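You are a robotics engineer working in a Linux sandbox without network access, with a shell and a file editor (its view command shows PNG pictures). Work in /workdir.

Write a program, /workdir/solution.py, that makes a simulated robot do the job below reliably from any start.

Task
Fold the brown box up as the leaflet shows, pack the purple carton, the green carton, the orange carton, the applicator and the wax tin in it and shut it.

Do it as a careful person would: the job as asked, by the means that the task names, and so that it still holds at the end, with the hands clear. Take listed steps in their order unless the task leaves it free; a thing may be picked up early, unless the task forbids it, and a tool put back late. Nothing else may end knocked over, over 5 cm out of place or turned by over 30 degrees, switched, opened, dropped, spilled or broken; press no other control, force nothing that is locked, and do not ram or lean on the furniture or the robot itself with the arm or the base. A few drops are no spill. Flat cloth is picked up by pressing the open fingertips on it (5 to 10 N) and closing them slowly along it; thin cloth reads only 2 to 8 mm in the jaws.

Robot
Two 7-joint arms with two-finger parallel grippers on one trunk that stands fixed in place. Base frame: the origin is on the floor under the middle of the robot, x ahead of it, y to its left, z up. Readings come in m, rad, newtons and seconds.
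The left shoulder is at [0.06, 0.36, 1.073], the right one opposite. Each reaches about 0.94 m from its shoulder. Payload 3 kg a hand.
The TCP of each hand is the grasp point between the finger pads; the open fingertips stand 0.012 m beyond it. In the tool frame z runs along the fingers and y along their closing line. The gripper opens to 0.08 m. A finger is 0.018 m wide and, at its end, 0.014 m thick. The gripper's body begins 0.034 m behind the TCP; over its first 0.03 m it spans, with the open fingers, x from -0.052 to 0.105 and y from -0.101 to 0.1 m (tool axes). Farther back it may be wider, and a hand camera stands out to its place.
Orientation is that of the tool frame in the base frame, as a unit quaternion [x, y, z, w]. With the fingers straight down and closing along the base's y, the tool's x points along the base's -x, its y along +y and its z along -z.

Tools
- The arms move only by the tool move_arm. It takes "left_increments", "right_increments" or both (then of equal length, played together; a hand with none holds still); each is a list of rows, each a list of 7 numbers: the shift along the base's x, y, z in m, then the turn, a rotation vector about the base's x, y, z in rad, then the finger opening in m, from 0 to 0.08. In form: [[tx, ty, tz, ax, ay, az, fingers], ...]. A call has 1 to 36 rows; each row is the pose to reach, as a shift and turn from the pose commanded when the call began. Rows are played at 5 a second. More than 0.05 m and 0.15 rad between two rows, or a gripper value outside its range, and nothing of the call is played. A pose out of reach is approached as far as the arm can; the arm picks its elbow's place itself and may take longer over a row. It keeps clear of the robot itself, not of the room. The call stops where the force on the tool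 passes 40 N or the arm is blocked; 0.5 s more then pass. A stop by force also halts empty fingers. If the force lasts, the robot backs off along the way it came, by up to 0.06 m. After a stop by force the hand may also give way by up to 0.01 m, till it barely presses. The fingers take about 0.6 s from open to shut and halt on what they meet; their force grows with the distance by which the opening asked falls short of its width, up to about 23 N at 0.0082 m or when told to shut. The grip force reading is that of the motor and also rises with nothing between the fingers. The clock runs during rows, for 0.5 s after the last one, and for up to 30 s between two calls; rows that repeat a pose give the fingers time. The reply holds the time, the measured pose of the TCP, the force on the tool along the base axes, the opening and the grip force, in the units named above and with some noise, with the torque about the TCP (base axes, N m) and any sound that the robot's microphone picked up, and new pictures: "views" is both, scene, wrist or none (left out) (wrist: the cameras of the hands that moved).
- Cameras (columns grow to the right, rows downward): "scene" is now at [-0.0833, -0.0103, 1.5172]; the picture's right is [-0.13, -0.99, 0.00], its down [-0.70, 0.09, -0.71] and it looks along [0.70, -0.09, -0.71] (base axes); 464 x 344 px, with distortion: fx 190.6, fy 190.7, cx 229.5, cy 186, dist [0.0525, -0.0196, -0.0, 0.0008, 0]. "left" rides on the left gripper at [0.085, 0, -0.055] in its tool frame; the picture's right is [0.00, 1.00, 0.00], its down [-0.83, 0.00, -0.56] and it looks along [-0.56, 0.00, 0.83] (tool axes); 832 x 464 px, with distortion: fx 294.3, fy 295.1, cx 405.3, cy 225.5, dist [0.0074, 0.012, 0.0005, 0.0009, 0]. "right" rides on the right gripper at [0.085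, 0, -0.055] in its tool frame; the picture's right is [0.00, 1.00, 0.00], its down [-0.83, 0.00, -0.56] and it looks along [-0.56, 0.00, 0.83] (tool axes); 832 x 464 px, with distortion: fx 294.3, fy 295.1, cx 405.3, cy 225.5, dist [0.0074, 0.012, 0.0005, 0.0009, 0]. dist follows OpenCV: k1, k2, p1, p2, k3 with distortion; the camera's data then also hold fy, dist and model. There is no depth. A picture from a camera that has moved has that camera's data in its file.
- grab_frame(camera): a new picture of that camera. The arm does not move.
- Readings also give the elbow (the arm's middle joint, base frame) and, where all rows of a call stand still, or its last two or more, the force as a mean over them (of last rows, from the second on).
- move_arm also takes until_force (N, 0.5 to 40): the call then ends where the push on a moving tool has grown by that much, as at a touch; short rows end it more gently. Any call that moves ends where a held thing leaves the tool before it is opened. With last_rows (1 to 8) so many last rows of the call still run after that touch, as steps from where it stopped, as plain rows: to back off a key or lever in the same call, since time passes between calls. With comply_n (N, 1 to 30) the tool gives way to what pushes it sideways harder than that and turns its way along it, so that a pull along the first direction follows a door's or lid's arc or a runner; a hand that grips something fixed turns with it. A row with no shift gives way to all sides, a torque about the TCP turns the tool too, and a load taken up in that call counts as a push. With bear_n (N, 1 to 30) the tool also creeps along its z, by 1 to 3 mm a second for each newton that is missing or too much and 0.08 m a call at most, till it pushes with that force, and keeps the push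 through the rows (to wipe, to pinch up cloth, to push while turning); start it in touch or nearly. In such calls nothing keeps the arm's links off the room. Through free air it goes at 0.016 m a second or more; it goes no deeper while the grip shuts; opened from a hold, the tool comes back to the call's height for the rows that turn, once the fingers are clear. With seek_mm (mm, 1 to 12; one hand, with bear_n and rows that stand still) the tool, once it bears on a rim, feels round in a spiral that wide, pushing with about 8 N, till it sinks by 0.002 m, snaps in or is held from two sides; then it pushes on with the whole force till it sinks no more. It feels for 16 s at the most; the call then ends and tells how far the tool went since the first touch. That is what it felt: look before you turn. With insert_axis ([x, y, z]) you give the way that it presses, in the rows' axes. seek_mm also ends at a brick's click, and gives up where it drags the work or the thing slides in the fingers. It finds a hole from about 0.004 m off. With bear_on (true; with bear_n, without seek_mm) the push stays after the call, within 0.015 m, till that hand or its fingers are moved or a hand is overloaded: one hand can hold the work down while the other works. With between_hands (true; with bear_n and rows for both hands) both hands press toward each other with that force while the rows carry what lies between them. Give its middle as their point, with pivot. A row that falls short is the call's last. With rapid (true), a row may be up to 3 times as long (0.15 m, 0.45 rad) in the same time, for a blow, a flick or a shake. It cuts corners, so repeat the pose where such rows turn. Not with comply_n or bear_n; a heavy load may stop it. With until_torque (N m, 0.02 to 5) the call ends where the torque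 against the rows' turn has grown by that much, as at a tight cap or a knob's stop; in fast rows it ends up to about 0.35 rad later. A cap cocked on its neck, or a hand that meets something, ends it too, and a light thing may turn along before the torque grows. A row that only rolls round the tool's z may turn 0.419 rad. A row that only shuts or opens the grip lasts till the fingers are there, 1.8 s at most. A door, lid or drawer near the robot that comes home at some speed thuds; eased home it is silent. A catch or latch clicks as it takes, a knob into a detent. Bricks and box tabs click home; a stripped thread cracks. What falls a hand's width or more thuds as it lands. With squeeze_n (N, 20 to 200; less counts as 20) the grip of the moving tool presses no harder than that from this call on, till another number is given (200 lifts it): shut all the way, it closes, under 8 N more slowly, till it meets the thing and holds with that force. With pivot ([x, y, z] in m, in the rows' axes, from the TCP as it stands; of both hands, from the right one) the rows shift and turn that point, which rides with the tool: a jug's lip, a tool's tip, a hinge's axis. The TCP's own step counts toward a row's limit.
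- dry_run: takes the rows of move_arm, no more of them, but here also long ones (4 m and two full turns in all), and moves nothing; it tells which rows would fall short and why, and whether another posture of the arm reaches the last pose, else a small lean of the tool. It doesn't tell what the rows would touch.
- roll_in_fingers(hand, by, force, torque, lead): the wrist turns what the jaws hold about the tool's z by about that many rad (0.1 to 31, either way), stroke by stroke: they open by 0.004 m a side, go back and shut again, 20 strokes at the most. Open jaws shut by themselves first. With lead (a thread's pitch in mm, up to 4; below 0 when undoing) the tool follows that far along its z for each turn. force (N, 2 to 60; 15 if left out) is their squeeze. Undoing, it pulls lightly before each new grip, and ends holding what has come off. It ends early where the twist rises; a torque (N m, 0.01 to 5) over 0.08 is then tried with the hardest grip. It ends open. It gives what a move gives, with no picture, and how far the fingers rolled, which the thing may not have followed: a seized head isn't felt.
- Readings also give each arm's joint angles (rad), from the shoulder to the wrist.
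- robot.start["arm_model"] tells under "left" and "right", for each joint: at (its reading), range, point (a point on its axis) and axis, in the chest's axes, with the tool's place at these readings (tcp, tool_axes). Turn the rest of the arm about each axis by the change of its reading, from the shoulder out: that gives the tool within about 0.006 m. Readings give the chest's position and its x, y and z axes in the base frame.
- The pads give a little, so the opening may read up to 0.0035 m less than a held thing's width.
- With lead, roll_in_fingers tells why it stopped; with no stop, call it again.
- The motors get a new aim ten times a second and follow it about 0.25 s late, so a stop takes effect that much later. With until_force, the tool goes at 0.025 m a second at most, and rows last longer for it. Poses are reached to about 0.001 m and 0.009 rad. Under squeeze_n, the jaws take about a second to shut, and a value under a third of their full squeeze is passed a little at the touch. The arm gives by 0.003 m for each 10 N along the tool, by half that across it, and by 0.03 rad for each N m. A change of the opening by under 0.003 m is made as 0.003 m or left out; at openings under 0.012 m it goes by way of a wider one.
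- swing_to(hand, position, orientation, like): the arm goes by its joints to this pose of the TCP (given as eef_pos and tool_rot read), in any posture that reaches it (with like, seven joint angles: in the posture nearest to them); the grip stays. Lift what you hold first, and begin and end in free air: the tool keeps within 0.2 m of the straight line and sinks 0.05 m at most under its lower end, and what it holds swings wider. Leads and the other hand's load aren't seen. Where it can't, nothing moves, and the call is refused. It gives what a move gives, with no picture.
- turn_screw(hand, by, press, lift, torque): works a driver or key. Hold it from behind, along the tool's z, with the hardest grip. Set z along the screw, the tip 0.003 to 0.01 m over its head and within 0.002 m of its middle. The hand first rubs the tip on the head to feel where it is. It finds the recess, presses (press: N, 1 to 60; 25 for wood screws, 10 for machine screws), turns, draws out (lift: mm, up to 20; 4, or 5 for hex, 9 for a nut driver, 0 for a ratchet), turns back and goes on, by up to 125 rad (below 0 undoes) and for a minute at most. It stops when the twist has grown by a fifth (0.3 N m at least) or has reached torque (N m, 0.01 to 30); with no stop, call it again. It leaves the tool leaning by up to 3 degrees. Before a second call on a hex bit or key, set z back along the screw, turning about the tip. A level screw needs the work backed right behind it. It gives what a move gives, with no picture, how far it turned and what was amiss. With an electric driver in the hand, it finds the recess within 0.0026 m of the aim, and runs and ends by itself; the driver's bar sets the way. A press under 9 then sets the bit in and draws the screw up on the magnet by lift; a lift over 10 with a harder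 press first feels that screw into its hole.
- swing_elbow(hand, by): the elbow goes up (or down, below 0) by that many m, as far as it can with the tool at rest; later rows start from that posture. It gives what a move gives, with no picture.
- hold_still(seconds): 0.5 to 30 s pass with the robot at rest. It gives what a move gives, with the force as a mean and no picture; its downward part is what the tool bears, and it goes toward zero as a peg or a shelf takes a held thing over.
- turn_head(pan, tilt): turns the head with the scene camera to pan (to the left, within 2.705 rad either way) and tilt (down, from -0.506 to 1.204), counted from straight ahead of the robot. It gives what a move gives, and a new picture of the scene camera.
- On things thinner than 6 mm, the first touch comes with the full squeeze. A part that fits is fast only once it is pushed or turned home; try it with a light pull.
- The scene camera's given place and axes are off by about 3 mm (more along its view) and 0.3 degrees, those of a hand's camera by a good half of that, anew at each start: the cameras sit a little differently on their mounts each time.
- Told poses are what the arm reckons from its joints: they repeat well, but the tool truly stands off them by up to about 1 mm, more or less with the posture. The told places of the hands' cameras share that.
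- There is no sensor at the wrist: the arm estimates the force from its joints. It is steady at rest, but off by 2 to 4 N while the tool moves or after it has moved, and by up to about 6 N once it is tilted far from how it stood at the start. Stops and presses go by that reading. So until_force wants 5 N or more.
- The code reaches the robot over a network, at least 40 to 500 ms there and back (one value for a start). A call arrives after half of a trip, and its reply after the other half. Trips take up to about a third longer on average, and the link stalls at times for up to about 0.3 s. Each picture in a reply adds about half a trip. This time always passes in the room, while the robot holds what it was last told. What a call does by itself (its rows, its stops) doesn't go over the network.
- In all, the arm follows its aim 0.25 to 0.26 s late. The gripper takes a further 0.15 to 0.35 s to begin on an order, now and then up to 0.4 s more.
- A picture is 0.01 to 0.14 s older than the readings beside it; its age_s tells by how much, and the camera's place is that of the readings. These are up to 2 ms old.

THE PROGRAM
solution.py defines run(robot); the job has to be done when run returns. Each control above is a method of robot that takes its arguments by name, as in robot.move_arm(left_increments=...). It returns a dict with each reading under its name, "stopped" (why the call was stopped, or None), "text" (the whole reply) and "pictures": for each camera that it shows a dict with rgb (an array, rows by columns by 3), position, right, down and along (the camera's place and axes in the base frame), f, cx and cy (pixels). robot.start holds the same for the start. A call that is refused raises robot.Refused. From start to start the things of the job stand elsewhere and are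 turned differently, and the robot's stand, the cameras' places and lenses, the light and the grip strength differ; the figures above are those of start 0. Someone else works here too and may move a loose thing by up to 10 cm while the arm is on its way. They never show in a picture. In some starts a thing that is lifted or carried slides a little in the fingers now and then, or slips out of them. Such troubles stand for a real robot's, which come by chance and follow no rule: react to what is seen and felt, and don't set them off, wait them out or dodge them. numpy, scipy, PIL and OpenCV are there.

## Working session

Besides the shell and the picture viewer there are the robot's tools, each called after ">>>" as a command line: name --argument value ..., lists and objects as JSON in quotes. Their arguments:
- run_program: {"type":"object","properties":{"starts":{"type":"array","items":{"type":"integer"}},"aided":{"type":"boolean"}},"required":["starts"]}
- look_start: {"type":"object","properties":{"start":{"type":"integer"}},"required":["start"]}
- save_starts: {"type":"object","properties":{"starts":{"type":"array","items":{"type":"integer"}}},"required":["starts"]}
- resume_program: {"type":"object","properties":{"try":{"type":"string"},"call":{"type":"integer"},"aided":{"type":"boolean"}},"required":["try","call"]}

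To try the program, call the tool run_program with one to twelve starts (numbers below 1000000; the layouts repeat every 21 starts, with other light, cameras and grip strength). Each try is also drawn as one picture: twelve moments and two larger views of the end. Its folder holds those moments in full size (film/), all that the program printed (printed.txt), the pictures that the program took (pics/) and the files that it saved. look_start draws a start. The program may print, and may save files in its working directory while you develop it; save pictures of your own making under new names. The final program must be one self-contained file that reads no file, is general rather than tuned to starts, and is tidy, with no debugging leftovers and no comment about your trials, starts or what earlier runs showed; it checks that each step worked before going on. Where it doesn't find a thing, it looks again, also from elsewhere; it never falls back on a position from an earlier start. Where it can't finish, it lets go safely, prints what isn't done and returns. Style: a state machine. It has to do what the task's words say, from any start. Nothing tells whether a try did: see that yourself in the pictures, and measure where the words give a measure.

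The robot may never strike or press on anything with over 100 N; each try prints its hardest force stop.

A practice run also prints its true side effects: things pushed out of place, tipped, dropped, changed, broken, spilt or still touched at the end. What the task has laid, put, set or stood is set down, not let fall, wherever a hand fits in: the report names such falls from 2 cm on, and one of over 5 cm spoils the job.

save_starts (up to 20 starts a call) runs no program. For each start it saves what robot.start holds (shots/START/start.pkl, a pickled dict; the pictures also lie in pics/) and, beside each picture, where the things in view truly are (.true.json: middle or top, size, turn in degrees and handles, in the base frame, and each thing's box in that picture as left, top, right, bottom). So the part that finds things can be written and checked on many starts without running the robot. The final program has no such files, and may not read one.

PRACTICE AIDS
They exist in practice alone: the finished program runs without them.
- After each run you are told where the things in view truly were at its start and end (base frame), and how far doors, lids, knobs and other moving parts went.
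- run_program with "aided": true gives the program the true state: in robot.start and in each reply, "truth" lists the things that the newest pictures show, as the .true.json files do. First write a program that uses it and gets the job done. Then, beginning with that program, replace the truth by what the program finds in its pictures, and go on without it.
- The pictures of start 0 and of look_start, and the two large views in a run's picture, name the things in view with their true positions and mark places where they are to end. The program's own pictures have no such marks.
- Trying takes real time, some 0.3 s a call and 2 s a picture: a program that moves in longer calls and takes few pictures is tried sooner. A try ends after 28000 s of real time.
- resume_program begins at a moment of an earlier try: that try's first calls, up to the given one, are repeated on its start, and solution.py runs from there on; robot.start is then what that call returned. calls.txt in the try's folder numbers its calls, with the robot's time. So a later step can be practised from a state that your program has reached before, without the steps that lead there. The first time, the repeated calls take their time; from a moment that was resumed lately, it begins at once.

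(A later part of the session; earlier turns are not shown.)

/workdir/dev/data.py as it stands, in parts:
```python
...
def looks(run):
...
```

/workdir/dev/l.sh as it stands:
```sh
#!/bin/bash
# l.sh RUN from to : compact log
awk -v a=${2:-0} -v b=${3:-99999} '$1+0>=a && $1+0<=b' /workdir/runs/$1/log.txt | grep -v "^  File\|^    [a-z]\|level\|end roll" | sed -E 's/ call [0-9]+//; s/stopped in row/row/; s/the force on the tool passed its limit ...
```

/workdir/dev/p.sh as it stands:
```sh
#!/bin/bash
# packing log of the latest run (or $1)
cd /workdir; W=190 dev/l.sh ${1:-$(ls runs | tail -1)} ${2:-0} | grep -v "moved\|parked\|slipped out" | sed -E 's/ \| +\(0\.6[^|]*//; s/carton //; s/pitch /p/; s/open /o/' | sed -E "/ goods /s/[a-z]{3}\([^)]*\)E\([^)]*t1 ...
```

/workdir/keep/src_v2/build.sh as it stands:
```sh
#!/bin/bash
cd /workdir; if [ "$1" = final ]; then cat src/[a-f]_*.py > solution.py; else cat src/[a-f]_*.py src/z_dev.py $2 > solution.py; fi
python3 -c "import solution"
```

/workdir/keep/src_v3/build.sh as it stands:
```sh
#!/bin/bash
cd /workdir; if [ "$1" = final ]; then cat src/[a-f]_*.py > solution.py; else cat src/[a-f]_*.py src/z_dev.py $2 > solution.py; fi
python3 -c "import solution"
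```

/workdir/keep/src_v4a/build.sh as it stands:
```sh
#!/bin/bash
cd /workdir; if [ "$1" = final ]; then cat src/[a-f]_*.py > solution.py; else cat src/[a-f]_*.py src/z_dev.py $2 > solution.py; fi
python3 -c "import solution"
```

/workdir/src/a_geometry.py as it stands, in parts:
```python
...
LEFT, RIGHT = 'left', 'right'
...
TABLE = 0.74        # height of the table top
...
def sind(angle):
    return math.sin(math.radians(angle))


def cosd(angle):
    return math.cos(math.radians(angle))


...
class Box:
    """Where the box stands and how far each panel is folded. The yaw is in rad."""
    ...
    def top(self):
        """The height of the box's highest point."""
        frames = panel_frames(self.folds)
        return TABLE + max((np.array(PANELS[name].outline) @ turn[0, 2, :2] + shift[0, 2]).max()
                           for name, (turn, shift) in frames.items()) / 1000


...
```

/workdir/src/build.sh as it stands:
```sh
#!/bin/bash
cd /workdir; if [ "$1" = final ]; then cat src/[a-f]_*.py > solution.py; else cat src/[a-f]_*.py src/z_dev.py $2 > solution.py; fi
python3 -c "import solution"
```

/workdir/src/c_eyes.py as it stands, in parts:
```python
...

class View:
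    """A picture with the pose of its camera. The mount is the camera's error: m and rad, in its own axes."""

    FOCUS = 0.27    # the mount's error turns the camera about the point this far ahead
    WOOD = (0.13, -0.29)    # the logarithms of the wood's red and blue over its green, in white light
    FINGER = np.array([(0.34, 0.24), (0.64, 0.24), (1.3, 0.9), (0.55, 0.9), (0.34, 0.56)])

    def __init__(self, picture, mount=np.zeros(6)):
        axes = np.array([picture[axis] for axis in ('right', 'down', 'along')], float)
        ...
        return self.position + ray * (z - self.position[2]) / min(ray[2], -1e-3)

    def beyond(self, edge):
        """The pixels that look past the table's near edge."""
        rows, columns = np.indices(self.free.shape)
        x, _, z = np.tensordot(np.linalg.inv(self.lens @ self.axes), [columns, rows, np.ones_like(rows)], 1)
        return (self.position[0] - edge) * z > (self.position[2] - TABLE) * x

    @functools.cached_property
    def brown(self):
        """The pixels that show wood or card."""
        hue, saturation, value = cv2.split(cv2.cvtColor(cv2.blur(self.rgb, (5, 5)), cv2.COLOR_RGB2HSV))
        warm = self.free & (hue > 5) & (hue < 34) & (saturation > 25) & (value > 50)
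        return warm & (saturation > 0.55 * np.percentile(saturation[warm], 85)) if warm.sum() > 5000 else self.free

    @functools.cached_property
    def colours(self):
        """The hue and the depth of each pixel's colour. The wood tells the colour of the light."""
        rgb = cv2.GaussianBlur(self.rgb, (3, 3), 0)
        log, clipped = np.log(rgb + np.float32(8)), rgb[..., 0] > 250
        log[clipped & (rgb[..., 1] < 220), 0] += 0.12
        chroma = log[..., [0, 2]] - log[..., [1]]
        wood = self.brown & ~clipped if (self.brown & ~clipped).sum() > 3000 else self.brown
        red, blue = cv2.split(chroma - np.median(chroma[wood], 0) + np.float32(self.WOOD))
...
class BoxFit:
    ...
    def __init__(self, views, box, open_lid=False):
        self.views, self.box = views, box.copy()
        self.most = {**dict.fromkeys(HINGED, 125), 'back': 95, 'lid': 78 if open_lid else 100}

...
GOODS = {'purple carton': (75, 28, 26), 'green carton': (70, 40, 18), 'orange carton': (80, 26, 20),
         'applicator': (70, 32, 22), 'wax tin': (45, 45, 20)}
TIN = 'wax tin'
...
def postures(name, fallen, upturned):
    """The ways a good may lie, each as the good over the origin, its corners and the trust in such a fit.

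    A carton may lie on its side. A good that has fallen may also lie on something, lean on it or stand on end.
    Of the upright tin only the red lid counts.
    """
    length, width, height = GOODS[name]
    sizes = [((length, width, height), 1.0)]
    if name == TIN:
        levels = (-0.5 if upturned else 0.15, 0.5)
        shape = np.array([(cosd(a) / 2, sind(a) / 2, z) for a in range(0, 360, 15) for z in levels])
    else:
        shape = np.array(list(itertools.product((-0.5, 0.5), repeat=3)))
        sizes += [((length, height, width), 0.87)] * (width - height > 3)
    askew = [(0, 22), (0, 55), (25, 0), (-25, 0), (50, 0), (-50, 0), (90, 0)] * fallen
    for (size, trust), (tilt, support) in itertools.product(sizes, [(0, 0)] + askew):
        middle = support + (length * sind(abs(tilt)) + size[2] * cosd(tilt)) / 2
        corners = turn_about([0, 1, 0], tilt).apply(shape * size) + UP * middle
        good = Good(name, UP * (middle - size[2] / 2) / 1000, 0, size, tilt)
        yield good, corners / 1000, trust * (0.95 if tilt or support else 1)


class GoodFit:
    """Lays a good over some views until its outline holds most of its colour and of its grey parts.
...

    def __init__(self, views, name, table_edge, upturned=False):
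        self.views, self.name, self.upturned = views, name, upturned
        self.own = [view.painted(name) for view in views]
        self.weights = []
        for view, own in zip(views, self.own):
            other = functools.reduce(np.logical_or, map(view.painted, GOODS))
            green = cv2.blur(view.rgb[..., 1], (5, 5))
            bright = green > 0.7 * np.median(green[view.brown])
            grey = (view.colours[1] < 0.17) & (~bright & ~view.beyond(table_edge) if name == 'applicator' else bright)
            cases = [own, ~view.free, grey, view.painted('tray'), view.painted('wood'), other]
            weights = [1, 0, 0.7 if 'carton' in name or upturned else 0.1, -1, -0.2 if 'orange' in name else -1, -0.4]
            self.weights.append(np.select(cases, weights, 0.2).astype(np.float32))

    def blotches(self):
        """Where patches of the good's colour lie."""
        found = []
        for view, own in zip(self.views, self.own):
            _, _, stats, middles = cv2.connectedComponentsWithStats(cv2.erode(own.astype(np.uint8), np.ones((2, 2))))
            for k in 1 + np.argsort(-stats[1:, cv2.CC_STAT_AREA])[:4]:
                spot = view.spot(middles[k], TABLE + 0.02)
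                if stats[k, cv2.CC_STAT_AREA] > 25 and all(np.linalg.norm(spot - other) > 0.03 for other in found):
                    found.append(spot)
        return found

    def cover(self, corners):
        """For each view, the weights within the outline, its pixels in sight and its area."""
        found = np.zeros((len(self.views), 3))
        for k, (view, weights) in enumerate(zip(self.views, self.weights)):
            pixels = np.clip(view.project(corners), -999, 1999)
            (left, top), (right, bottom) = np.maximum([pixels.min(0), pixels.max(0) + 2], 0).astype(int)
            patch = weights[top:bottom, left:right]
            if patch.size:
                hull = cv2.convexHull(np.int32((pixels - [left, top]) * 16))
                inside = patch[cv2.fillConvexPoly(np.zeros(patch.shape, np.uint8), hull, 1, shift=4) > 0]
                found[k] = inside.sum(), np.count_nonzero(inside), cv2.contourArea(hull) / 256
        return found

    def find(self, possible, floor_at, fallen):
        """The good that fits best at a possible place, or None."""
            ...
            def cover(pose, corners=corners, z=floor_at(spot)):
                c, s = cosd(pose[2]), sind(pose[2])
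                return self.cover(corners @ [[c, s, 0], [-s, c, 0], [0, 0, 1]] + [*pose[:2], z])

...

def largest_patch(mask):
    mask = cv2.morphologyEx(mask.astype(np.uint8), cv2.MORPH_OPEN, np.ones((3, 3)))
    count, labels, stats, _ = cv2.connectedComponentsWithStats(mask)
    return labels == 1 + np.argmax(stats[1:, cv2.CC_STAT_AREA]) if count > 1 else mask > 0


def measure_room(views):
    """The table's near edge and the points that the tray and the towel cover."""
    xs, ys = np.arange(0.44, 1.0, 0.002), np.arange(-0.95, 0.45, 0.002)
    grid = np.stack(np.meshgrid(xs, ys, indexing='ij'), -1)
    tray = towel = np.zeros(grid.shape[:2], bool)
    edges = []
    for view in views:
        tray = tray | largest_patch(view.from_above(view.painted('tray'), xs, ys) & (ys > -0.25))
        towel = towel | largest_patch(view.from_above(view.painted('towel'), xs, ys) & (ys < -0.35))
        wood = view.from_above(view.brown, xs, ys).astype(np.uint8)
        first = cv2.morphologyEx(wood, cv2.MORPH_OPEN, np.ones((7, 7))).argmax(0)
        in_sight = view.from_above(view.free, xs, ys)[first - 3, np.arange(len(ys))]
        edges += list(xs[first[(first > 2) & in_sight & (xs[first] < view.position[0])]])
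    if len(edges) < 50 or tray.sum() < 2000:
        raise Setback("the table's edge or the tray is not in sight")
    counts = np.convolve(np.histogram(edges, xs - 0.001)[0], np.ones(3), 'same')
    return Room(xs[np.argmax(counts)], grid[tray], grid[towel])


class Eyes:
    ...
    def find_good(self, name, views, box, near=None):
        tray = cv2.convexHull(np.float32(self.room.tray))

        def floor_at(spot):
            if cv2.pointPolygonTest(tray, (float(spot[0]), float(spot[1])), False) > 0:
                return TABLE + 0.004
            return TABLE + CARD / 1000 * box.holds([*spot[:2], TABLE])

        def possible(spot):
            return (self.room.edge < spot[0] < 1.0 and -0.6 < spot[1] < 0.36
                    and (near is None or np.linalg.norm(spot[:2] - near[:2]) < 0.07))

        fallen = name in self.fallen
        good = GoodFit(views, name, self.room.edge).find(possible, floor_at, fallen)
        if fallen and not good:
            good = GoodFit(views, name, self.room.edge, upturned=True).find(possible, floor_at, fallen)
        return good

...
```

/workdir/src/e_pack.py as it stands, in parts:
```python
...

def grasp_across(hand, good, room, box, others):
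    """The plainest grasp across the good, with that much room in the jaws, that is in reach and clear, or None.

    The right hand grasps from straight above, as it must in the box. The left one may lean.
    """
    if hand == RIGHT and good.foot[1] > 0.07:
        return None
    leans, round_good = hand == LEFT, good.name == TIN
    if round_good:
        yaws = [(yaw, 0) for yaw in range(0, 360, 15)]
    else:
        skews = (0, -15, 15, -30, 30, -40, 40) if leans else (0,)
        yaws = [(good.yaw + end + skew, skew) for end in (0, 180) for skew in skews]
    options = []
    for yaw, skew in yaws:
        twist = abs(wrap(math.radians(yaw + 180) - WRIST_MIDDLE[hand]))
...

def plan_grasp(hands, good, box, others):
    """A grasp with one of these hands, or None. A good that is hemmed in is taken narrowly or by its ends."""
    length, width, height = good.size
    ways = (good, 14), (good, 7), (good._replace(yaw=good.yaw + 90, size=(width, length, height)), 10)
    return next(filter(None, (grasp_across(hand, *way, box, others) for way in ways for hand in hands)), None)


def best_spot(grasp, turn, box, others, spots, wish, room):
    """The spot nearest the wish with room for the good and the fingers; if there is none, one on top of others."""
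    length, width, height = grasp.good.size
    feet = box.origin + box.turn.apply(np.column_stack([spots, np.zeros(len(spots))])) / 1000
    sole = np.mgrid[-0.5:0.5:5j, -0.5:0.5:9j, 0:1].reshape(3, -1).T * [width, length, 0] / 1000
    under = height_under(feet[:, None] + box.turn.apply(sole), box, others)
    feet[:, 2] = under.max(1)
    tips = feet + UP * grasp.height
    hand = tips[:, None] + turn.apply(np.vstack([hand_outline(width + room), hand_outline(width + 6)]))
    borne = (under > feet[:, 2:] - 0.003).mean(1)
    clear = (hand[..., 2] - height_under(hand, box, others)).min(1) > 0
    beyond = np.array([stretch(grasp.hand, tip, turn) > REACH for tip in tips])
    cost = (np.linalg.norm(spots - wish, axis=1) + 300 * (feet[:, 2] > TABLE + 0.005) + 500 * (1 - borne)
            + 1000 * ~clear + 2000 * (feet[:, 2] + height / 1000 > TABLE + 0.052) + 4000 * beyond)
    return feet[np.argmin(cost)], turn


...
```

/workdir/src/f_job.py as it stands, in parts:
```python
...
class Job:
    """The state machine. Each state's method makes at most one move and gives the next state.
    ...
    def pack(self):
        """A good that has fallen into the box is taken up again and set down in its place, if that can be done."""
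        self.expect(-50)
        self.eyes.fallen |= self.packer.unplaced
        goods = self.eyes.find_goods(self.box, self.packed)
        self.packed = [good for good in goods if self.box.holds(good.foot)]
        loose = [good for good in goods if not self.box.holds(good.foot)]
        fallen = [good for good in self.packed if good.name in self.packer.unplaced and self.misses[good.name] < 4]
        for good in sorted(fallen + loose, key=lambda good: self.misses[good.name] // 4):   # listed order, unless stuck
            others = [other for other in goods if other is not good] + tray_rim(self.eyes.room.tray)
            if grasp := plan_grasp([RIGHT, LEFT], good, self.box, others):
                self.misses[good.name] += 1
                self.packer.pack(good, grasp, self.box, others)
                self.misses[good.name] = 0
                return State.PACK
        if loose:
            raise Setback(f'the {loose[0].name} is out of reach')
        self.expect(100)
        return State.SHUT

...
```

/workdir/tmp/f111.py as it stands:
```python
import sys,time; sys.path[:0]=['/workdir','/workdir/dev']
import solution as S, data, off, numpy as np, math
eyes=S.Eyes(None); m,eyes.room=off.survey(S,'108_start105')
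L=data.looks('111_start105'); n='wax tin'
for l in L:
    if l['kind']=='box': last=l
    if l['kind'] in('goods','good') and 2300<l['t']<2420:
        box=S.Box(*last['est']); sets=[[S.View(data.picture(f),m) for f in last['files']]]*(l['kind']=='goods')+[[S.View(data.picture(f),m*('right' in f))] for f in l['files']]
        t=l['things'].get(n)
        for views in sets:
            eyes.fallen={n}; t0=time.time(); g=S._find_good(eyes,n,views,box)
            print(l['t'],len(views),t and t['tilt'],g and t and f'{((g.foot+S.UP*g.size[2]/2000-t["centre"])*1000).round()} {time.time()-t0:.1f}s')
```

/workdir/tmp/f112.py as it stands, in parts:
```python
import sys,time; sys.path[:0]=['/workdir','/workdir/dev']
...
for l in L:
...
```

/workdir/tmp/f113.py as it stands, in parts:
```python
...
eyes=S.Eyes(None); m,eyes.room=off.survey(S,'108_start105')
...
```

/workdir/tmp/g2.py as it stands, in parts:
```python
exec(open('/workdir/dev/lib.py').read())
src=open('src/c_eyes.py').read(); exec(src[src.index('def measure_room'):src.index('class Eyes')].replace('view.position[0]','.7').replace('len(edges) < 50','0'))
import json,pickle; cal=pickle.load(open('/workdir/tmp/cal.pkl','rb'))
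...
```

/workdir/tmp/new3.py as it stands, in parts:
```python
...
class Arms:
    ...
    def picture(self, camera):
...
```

View /workdir/tmp/a.png

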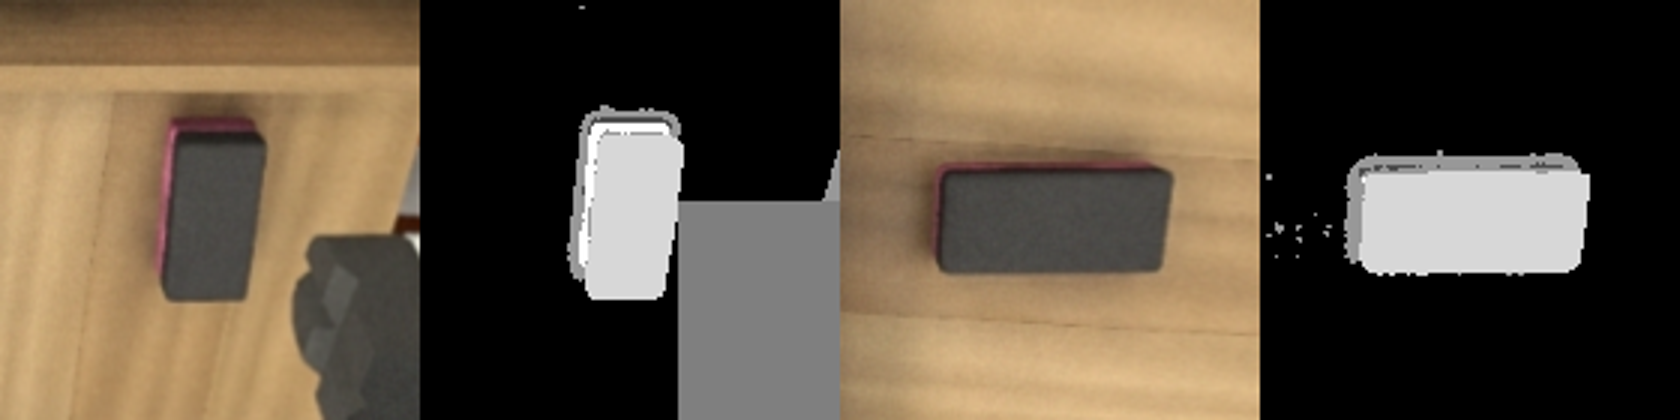

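```bash
cd /workdir && python3 - <<'E'
p='src/c_eyes.py'; s=open(p).read()
old=s[s.index("    def blotches(self):"):s.index("    def cover(self, corners):")]
new='''    def blotches(self):
        """Where patches of the good's colour lie. Upside down, the colour only fringes a grey patch."""
        found = []
        for view, own, weights in zip(self.views, self.own, self.weights):
            own = cv2.erode(np.uint8(own), np.ones((2, 2)))
            patches = cv2.dilate(np.uint8(weights > 0.5), np.ones((4, 4))) if self.upturned else own
            count, labels, _, middles = cv2.connectedComponentsWithStats(patches)
            areas = np.bincount(labels[own > 0], minlength=count)
            for k in 1 + np.argsort(-areas[1:])[:4]:
                spot = view.spot(middles[k], TABLE + 0.02)
                if areas[k] > 25 and all(np.linalg.norm(spot - other) > 0.03 for other in found):
                    found.append(spot)
        return found

'''
s=s.replace(old,new); open(p,'w').write(s)
E
src/build.sh dev; sed -i 's/Pool(6)/Pool(2)/' tmp/fall.py; OMP_NUM_THREADS=1 python3 tmp/fall.py 111_start105 112_start105 113_start105 114_start105 | grep -v " t0 "; python3 tmp/f112.py | tail -4; python3 tmp/f111.py | tail -4; tail -3 runs/114_start105/calls.txt; grep "call\|END" runs/114_start105/log.txt | tail -4; awk '$2>2245 && $2<2262' runs/114_start105/calls.txt
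```

```text
84 fits
113 1694 pur t18 [-173. -221.   24.] None
113 2317 app t180 [  22. -169.   11.] None
114 1693 pur t11 [-168. -220.   20.] None
114 2260 app t90 [ 56. -49.  38.] e[ 2. -3.  0.] -10d est tilt 90 (70, 32, 22)
114 2306 app t90 [ 61. -56.  38.] e[ 1. -2.  0.] -25d est tilt 90 (70, 32, 22)
2264.6 2 159 [ 1. -4.  2.] 2.3s
2264.6 1 159 None
2264.6 1 159 [ -9. 406.  40.] 0.6s
2264.6 1 159 None
2416.4 2 180 [ 4. -0. -4.] 0.7s
2416.4 1 180 [-1. -3. -4.] 0.4s
2416.4 1 180 None
2416.4 1 180 None
891 2461.8 s grab_frame
892 2465.9 s move_arm
893 2466.2 s grab_frame
 2282 pick applicator left pitch 0 open 39 rise 17 h 15 call 265
 2364 pick applicator left pitch 0 open 36 rise 55 h 9 call 296
 2466 Traceback (most recent call last):
    try: job.run(); print('END', job.state, Dev.t); log('END', job.state)
810 2245.1 s move_arm
811 2248.2 s move_arm
812 2251.8 s move_arm
813 2255.3 s move_arm
814 2255.5 s grab_frame
815 2259.6 s move_arm
816 2259.9 s grab_frame
```

```bash
cd /workdir && cat >> tmp/f113.py <<'E'
box=S.Box(*l['est']); t=l['things']['applicator']; print(t)
for up in (False,True):
    fit=S.GoodFit(V,'applicator',eyes.room.edge,up)
    for good,corners,trust in list(S.postures('applicator',True,up))[:1]:
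        c,s=S.cosd(t['yaw']),S.sind(t['yaw']); print(fit.cover(corners@[[c,s,0],[-s,c,0],[0,0,1]]+[*t['centre'][:2],.74]))
    print(fit.find(lambda s:True, lambda s:.74, True))
l=[l for l in data.looks('112_start105') if l['kind']=='goods' and l['t']>2250][0]
v=S.View(data.picture(l['files'][1])); fit=S.GoodFit([v],'applicator',eyes.room.edge,True); print(fit.find(lambda s:s[0]>eyes.room.edge, lambda s:.74, True), eyes.room.edge)
Image.fromarray(np.hstack([v.rgb,np.repeat(((fit.weights[0]+1)*127).astype(np.uint8)[...,None],3,2)])).save('tmp/a.png')
E
python3 tmp/f113.py
```

```text
[array([ 0.603, -0.036,  0.76 ]), array([0.645, 0.18 , 0.76 ]), array([ 0.676, -0.163,  0.76 ])]
{'name': 'applicator', 'centre': [0.599, -0.029, 0.751], 'size': [0.07, 0.032, 0.022], 'yaw': -86.0, 'tilt': 180, 'foot_top_z': [0.74, 0.762]}
[[  91.9   2155.    2123.127]
 [  66.5   3186.    3067.562]]
None
[[1010.5   2155.    2123.127]
 [1563.5   3186.    3067.562]]
None
Good(name='applicator', foot=array([0.592, 0.234, 0.795]), yaw=np.float64(185.19762), size=(70, 32, 22), tilt=0) 0.52
```

View /workdir/tmp/a.png

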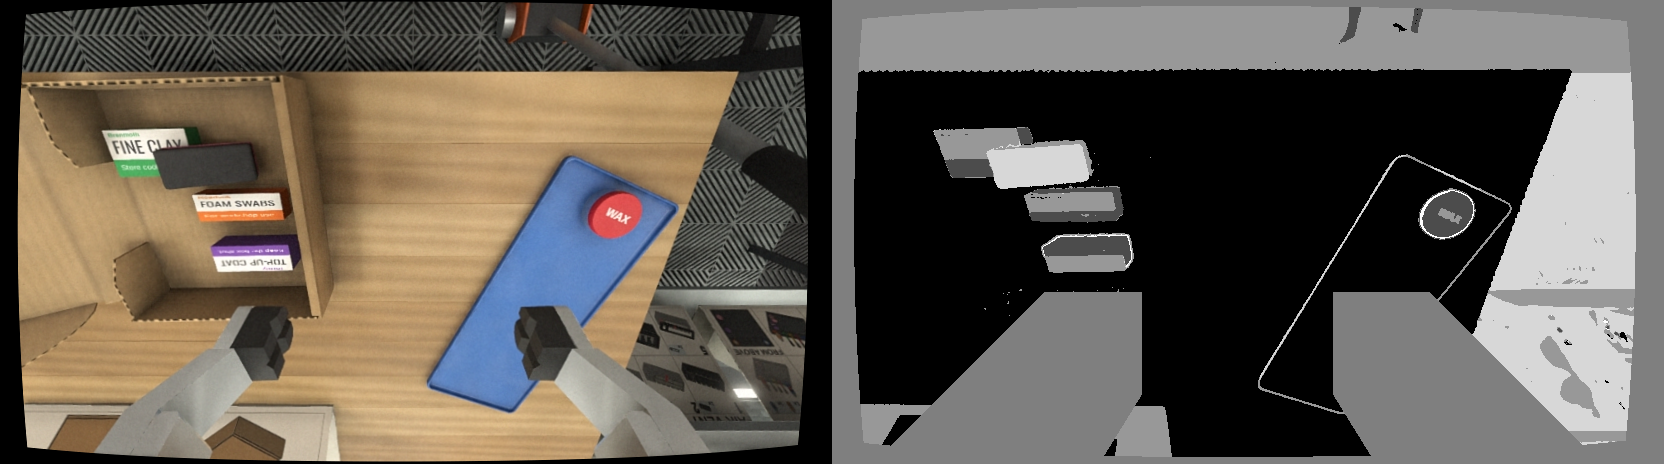

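```bash
cd /workdir && python3 - <<'E'
p='src/c_eyes.py'; s=open(p).read()
a=s.index("    def beyond(self, edge):"); b=s.index("    @functools.cached_property\n    def brown(self):"); s=s[:a]+s[b:]
s=s.replace('''    @functools.cached_property
    def colours(self):''','''    @functools.cached_property
    def table(self):
        """The pixels within the outline of the table top."""
        outline = cv2.convexHull(cv2.findNonZero(np.uint8(largest_patch(self.brown))))
        return cv2.fillConvexPoly(np.zeros(self.free.shape, np.uint8), outline, 1) > 0

    @functools.cached_property
    def colours(self):''')
s=s.replace("def __init__(self, views, name, table_edge, upturned=False):","def __init__(self, views, name, upturned=False):")
s=s.replace("~bright & ~view.beyond(table_edge) if","~bright & view.table if")
s=s.replace("GoodFit(views, name, self.room.edge","GoodFit(views, name")
lp=s[s.index("def largest_patch(mask):"):s.index("def measure_room(views):")]
s=s.replace(lp,"").replace("class View:",lp+"class View:")
open(p,'w').write(s)
E
src/build.sh dev; OMP_NUM_THREADS=1 python3 tmp/fall.py 111_start105 112_start105 113_start105 114_start105 | grep -v " t0 "; python3 tmp/f112.py | tail -4; python3 tmp/f111.py | tail -4
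```

```text
84 fits
113 1694 pur t18 [-173. -221.   24.] None
114 1693 pur t11 [-168. -220.   20.] None
114 2260 app t90 [ 56. -49.  38.] e[ 2. -3.  0.] -10d est tilt 90 (70, 32, 22)
114 2306 app t90 [ 61. -56.  38.] e[ 1. -2.  0.] -25d est tilt 90 (70, 32, 22)
2264.6 2 159 [ 1. -4.  2.] 2.1s
2264.6 1 159 None
2264.6 1 159 None
2264.6 1 159 None
2416.4 2 180 [ 4. -0. -4.] 0.7s
2416.4 1 180 [-1. -3. -4.] 0.4s
2416.4 1 180 None
2416.4 1 180 None
```

```bash
cd /workdir && cat > tmp/d5.py <<'E'
SHUT = True
DROPS = {'applicator': [(RIGHT, -40)], 'wax tin': [(LEFT, 0.4), (RIGHT, -105), (RIGHT, -72), (RIGHT, -20)]}
_ji = Job.__init__
def ji(self, robot):
    _ji(self, robot); self.eyes.fallen = set(GOODS) - {TIN}; self.packer.unplaced = {'applicator'}
Job.__init__ = ji
E
cat tmp/d5.py tmp/drops.py > tmp/x.py; src/build.sh dev tmp/x.py
```

```text
(no output)
```

>>> resume_program --try "114_start105" --call 812 --aided true

```text
start 105: the program ran to its end; ended at 2864 s after 177 calls; force stops 0; side effects: applicator was let fall 4 cm into its place; wax tin was let fall 4 cm into its place; picture: runs/115_start105/film.png
truly, at the start (base frame, m): brown box middle [0.702, -0.223, 0.741], turned 176.0 degrees; purple carton middle [0.873, 0.088, 0.757], turned 68.0 degrees; brown box inside top [0.702, -0.224, 0.743], turned 176.0 degrees; green carton middle [0.813, 0.113, 0.753], turned 68.0 degrees; orange carton middle [0.753, 0.137, 0.754], turned 68.0 degrees; applicator middle [0.699, 0.16, 0.755], turned 68.0 degrees; wax tin middle [0.639, 0.184, 0.754], turned 68.0 degrees; brown box right side middle [0.574, -0.214, 0.741], turned to 0.0 degrees (shut 90.0, open 0.0); brown box right back ear middle [0.566, -0.331, 0.741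], turned to 0.0 degrees (shut 90.0, open 0.0); brown box right front ear middle [0.583, -0.096, 0.741], turned to -0.0 degrees (shut 90.0, open 0.0); brown box back wall middle [0.694, -0.341, 0.741], turned to -0.0 degrees (shut 90.0, open 0.0); brown box right lid wing middle [0.568, -0.448, 0.741], turned to 0.0 degrees (shut 90.0, open 0.0); blue goods tray middle [0.757, 0.136, 0.744], turned 68.0 degrees; brown box front wall middle [0.711, -0.105, 0.741], turned to -0.0 degrees (shut 90.0, open 0.0); brown box wall top middle [0.713, -0.075, 0.741], turned to -0.0 degrees (shut 90.0, open 0.0); brown box lid middle [0.686, -0.453, 0.741], turned to 0.0 degrees (shut 90.0, open 0.0)
truly, at the end (base frame, m): brown box middle [0.645, -0.188, 0.741], turned -173.0 degrees; wax tin middle [0.651, -0.124, 0.778], turned -173.0 degrees; teal towel middle [0.698, -0.77, 0.759], its own corners [[0.714, -0.763, 0.741], [0.76, -0.85, 0.741], [0.714, -0.802, 0.791], [0.6, -0.674, 0.741]], 29% lying open; brown box right back ear middle [0.584, -0.284, 0.768], turned to 89.7 degrees (shut 90.0, open 0.0); brown box back wall middle [0.657, -0.28, 0.768], turned to 87.5 degrees (shut 90.0, open 0.0)
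truly, parts that move: brown box right side turns from 90 (shut) to 0 (open) degrees: 0 at the start, 0 to 90.1 on the way, 89.3 at the end; brown box right back ear turns from 90 (shut) to 0 (open) degrees: 0 at the start, 0 to 90 on the way, 89.7 at the end; brown box right front ear turns from 90 (shut) to 0 (open) degrees: -0 at the start, -0 to 89.8 on the way, 89.6 at the end; brown box back wall turns from 90 (shut) to 0 (open) degrees: -0 at the start, -0 to 90.5 on the way, 87.5 at the end; brown box right lid wing turns from 90 (shut) to 0 (open) degrees: 0 at the start, 0 to 93.3 on the way, 87.8 at the end; brown box front wall turns from 90 (shut) to 0 (open) degrees: -0 at the start, -0 to 90.2 on the way, 89.5 at the end; brown box wall top turns from 90 (shut) to 0 (open) degrees: -0 at the start, -0 to 90.9 on the way, 90.9 at the end; brown box lid turns from 90 (shut) to 0 (open) degrees: 0 at the start, 0 to 86.8 on the way, 84.7 at the end
Could not shut the lid. Not done: shut the lid.
END State.SHUT 2863.7
```

```bash
cd /workdir; dev/p.sh
```

```text
;
 2274 goods app(0.579,-0.125,-6)E(1,-1,-1,88d,t62) in: 4; hover wax(0.638,0.185,-10); pick wax tin left p0 o59 rise 4 h 9; to [ 20. -170. 3.]; FORCED DROP wax tin [ 2. -291. 55.];
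 2324 goods app(0.578,-0.125,-7)E(0,-1,-1,87d,t62) in: 4; hover wax(0.615,0.065,-30); pick wax tin right p0 o59 rise 0 h 9; to [-40. 50. 3.]; FORCED DROP wax tin [ -12. -105. 83.];
 2371 goods app(0.578,-0.125,-8)E(0,-1,-1,86d,t62) in: 4; hover wax(0.601,0.035,30); pick wax tin right p0 o59 rise 0 h 9; to [-40. 50. 3.]; FORCED DROP wax tin [-10. -70. 83.];
 2418 goods app(0.578,-0.125,-10)E(0,-1,-1,84d,t62) wax(0.643,-0.124,-28)E(2,-5,-6,0d,t62) in: pur[-51. -21.] g; shut_lid; -> 165.13513513513513; press_lid; tuck_flap; -> 73.2000239904519; press_lid; -> 74.50011993103966; press_lid; -> 74.50000000000001; press_lid; -> 74.50004798867471; press_lid; -> 74.70002399824814; press_lid
```

```bash
cd /workdir && python3 - <<'E'
p='src/c_eyes.py'; s=open(p).read()
s=s.replace("askew = [(0, 22), (0, 55), (25, 0), (-25, 0), (50, 0), (-50, 0), (90, 0)] * fallen\n    for (size, trust), (tilt, support) in itertools.product(sizes, [(0, 0)] + askew):",
"askew = [(0, 22), (0, 55)] + [(tilt, 0) for tilt in (-65, -45, -22, 22, 45, 65, 90)]\n    for (size, trust), (tilt, support) in itertools.product(sizes, [(0, 0)] + askew * fallen):")
open(p,'w').write(s)
p='src/e_pack.py'; s=open(p).read()
s=s.replace("leans, round_good = hand == LEFT, good.name == TIN","leans, round_good = hand == LEFT, good.name == TIN and not good.tilt")
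old=s[s.index('def plan_grasp(hands'):s.index('def best_spot')]
new='''def plan_grasp(hands, good, box, others):
    """A grasp with one of these hands, or None.

    A good that is hemmed in is taken narrowly or crosswise. One that sticks up is taken as low as the fingers get.
    """
    length, width, height = good.size
    size = (length, height, width) if good.tilt == 90 else (width, length, height)
    ways = [(good, 14, others), (good, 7, others), (good._replace(yaw=good.yaw + 90, size=size), 10, others)]
    ways += [(good, 14, [])] * bool(good.tilt)
    return next(filter(None, (grasp_across(hand, box, *way) for way in ways for hand in hands)), None)


'''
s=s.replace(old,new).replace("def grasp_across(hand, good, room, box, others):","def grasp_across(hand, box, good, room, others):")
open(p,'w').write(s)
p='src/f_job.py'; s=open(p).read()
s=s.replace("self.misses[good.name] < 4]","self.misses[good.name] < 6]"); open(p,'w').write(s)
E
src/build.sh dev; OMP_NUM_THREADS=1 python3 tmp/fall.py 113_start105 114_start105 115_start105 | grep -v " t0 "; cat tmp/d5.py tmp/drops.py > tmp/x.py; src/build.sh dev tmp/x.py
```

```text
64 fits
113 1694 pur t18 [-173. -221.   24.] None
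114 1693 pur t11 [-168. -220.   20.] None
114 2260 app t90 [ 56. -49.  38.] e[ 2. -3.  0.] -10d est tilt 90 (70, 32, 22)
114 2306 app t90 [ 61. -56.  38.] e[ 1. -2.  0.] -25d est tilt 90 (70, 32, 22)
115 2503 pur t180 [-52. -24.  16.] None
115 2503 gre t180 [48. 41. 12.] None
115 2503 app t52 [ 52. -59.  37.] None
115 2503 wax t60 [-11. -67.  41.] None
115 2633 app t57 [ 52. -61.  38.] None
115 2735 gre t180 [49. 41. 12.] None
115 2796 app t53 [ 52. -61.  38.] None
115 2796 wax t50 [-12. -67.  38.] None
115 2828 app t59 [ 52. -62.  39.] None
```

>>> resume_program --try "114_start105" --call 812 --aided true

```text
start 105: the program ran to its end; ended at 2950 s after 266 calls; force stops 0; side effects: care block was dropped, not set down; applicator was let fall 6 cm into its place; wax tin was let fall 4 cm into its place; picture: runs/116_start105/film.png
truly, at the start (base frame, m): brown box middle [0.702, -0.223, 0.741], turned 176.0 degrees; purple carton middle [0.873, 0.088, 0.757], turned 68.0 degrees; brown box inside top [0.702, -0.224, 0.743], turned 176.0 degrees; green carton middle [0.813, 0.113, 0.753], turned 68.0 degrees; orange carton middle [0.753, 0.137, 0.754], turned 68.0 degrees; applicator middle [0.699, 0.16, 0.755], turned 68.0 degrees; wax tin middle [0.639, 0.184, 0.754], turned 68.0 degrees; brown box right side middle [0.574, -0.214, 0.741], turned to 0.0 degrees (shut 90.0, open 0.0); brown box right back ear middle [0.566, -0.331, 0.741], turned to 0.0 degrees (shut 90.0, open 0.0); brown box right front ear middle [0.583, -0.096, 0.741], turned to -0.0 degrees (shut 90.0, open 0.0); brown box back wall middle [0.694, -0.341, 0.741], turned to -0.0 degrees (shut 90.0, open 0.0); brown box right lid wing middle [0.568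, -0.448, 0.741], turned to 0.0 degrees (shut 90.0, open 0.0); blue goods tray middle [0.757, 0.136, 0.744], turned 68.0 degrees; brown box front wall middle [0.711, -0.105, 0.741], turned to -0.0 degrees (shut 90.0, open 0.0); brown box wall top middle [0.713, -0.075, 0.741], turned to -0.0 degrees (shut 90.0, open 0.0); brown box lid middle [0.686, -0.453, 0.741], turned to 0.0 degrees (shut 90.0, open 0.0)
truly, at the end (base frame, m): brown box middle [0.633, -0.185, 0.741], turned -179.0 degrees; purple carton middle [0.684, -0.164, 0.756], turned -90.0 degrees; brown box inside top [0.633, -0.187, 0.743], turned -179.0 degrees; green carton middle [0.585, -0.229, 0.752], turned -90.0 degrees; orange carton middle [0.637, -0.171, 0.753], turned 88.0 degrees; applicator middle [0.561, -0.158, 0.754], turned 115.0 degrees; wax tin middle [0.654, -0.166, 0.776], turned 28.0 degrees; brown box wall top middle [0.632, -0.097, 0.794], turned to 90.7 degrees (shut 90.0, open 0.0); brown box inner wall middle [0.632, -0.101, 0.768], turned to 88.6 degrees (shut 90.0, open 0.0); brown box front wall middle [0.632, -0.094, 0.768], turned to 89.5 degrees (shut 90.0, open 0.0); brown box right side middle [0.531, -0.187, 0.768], turned to 90.0 degrees (shut 90.0, open 0.0); brown box left side middle [0.735, -0.184, 0.768], turned to 89.2 degrees (shut 90.0, open 0.0); brown box right back ear middle [0.562, -0.275, 0.768], turned to 89.5 degrees (shut 90.0, open 0.0); brown box left back ear middle [0.707, -0.274, 0.768], turned to 86.2 degrees (shut 90.0, open 0.0); brown box back wall middle [0.635, -0.3, 0.754], turned to 29.1 degrees (shut 90.0, open 0.0); brown box lid middle [0.636, -0.399, 0.81], turned to 0.5 degrees (shut 90.0, open 0.0)
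truly, parts that move: brown box right side turns from 90 (shut) to 0 (open) degrees: 0 at the start, 0 to 90 on the way, 90 at the end; brown box right back ear turns from 90 (shut) to 0 (open) degrees: 0 at the start, 0 to 89.6 on the way, 89.5 at the end; brown box right front ear turns from 90 (shut) to 0 (open) degrees: -0 at the start, -0 to 89.6 on the way, 89.6 at the end; brown box back wall turns from 90 (shut) to 0 (open) degrees: -0 at the start, -0 to 29.2 on the way, 29.1 at the end; brown box right lid wing turns from 90 (shut) to 0 (open) degrees: 0 at the start, 0 to 51.5 on the way, 51.4 at the end; brown box front wall turns from 90 (shut) to 0 (open) degrees: -0 at the start, -0 to 89.5 on the way, 89.5 at the end; brown box wall top turns from 90 (shut) to 0 (open) degrees: -0 at the start, -0 to 90.7 on the way, 90.7 at the end; brown box lid turns from 90 (shut) to 0 (open) degrees: 0 at the start, 0 to 0.7 on the way, 0.5 at the end
FAILED RuntimeError('stuck')
```

```bash
cd /workdir; dev/p.sh
```

```text
;
 2276 goods app(0.580,-0.127,85)E(2,-3,0,-1d,t62) in: 4; hover app(0.581,-0.127,86)E(3,-3,0,-0d,t62); pick applicator right p0 o46 rise 28 h 9; to [ 20. -170. 3.];
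 2312 goods in: 3; hover app(0.611,0.014,-89); pick applicator right p0 o46 rise 0 h 9; to [ 50. -34. 3.]; FORCED DROP applicator [ 49. -40. 83.];
 2355 goods in: 4; hover app(0.582,-0.157,-89)E(-1,-10,0,0d,t0); pick applicator left p0 o48 rise 3 h 9; to [ 20. -170. 3.];
 2403 goods in: 3; hover app(0.615,-0.017,-90); pick applicator right p0 o46 rise 0 h 9; to [ 50. -34. 3.];
 2440 goods in: 4; hover wax(0.638,0.185,4); pick wax tin left p0 o59 rise 4 h 9; to [ 20. -170. 3.]; FORCED DROP wax tin [ 3. -290. 55.];
 2487 goods in: 4; hover wax(0.614,0.063,15); pick wax tin right p0 o59 rise 0 h 9; to [-40. 50. 3.]; FORCED DROP wax tin [ -11. -105. 83.];
 2546 goods in: 4; hover wax(0.651,-0.025,-16)E(2,-2,0,0d,t180); pick wax tin right p0 o59 rise 0 h 9; to [-40. 50. 3.]; FORCED DROP wax tin [-28. -71. 83.];
 2591 goods wax(0.600,-0.132,76)E(1,-2,-1,0d,t86) in: pur[-51. -22.] gre[48. 43.] ora[ -3. -15.] app[ 72. -30.] ; hover wax(0.602,-0.127,74)E(3,3,2,0d,t86); pick wax tin right p0 o59 rise 15 h 12; to [ 20. -170. 3.];
 2643 goods in: 4; hover wax(0.616,-0.001,-26)E(3,-2,0,0d,t180); pick wax tin right p0 o59 rise 0 h 9; to [-40. 50. 3.]; FORCED DROP wax tin [-24. -20. 83.];
 2704 goods wax(0.630,-0.144,7)E(-24,22,32,0d,t171) in: pur[-51. -22.] gre[48. 42.] ora[ -5. -15.] app[ 72. -30.; hover wax(0.640,-0.180,-2)E(-14,-14,32,0d,t171); hover wax(0.645,-0.182,31)E(-9,-16,32,0d,t171); pick wax tin right p0 o59 rise 58 h 9; SETBACK the wax tin is not between the fingers;
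 2756 goods wax(0.631,-0.144,7)E(-23,22,32,0d,t171) in: pur[-51. -22.] gre[48. 42.] ora[ -5. -15.] app[ 72. -30.; hover wax(0.641,-0.180,10)E(-13,-14,32,0d,t171); hover wax(0.645,-0.183,8)E(-9,-17,32,0d,t171); pick wax tin right p0 o59 rise 58 h 9; SETBACK the wax tin is not between the fingers;
 2808 goods wax(0.631,-0.145,7)E(-23,21,32,0d,t171) in: pur[-51. -22.] gre[48. 42.] ora[ -4. -15.] app[ 72. -30.; hover wax(0.641,-0.180,-35)E(-13,-14,32,0d,t171); hover wax(0.645,-0.183,2)E(-9,-17,32,0d,t171); pick wax tin right p0 o59 rise 58 h 9; SETBACK the wax tin is not between the fingers;
 2861 goods wax(0.630,-0.144,-13)E(-24,22,32,0d,t171) in: pur[-52. -21.] gre[48. 43.] ora[ -5. -15.] app[ 72. -2; hover wax(0.641,-0.180,26)E(-13,-14,32,0d,t171); hover wax(0.645,-0.183,12)E(-9,-17,32,0d,t171); pick wax tin right p0 o59 rise 58 h 9; SETBACK the wax tin is not between the fingers;
 2914 goods wax(0.630,-0.145,25)E(-24,21,32,0d,t171) in: pur[-51. -22.] gre[48. 42.] ora[ -5. -15.] app[ 72. -30; hover wax(0.641,-0.181,24)E(-13,-15,32,0d,t171); hover wax(0.645,-0.183,1)E(-9,-17,32,0d,t171); pick wax tin right p0 o59 rise 58 h 9; SETBACK the wax tin is not between the fingers; Traceback (most recent call last)
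```

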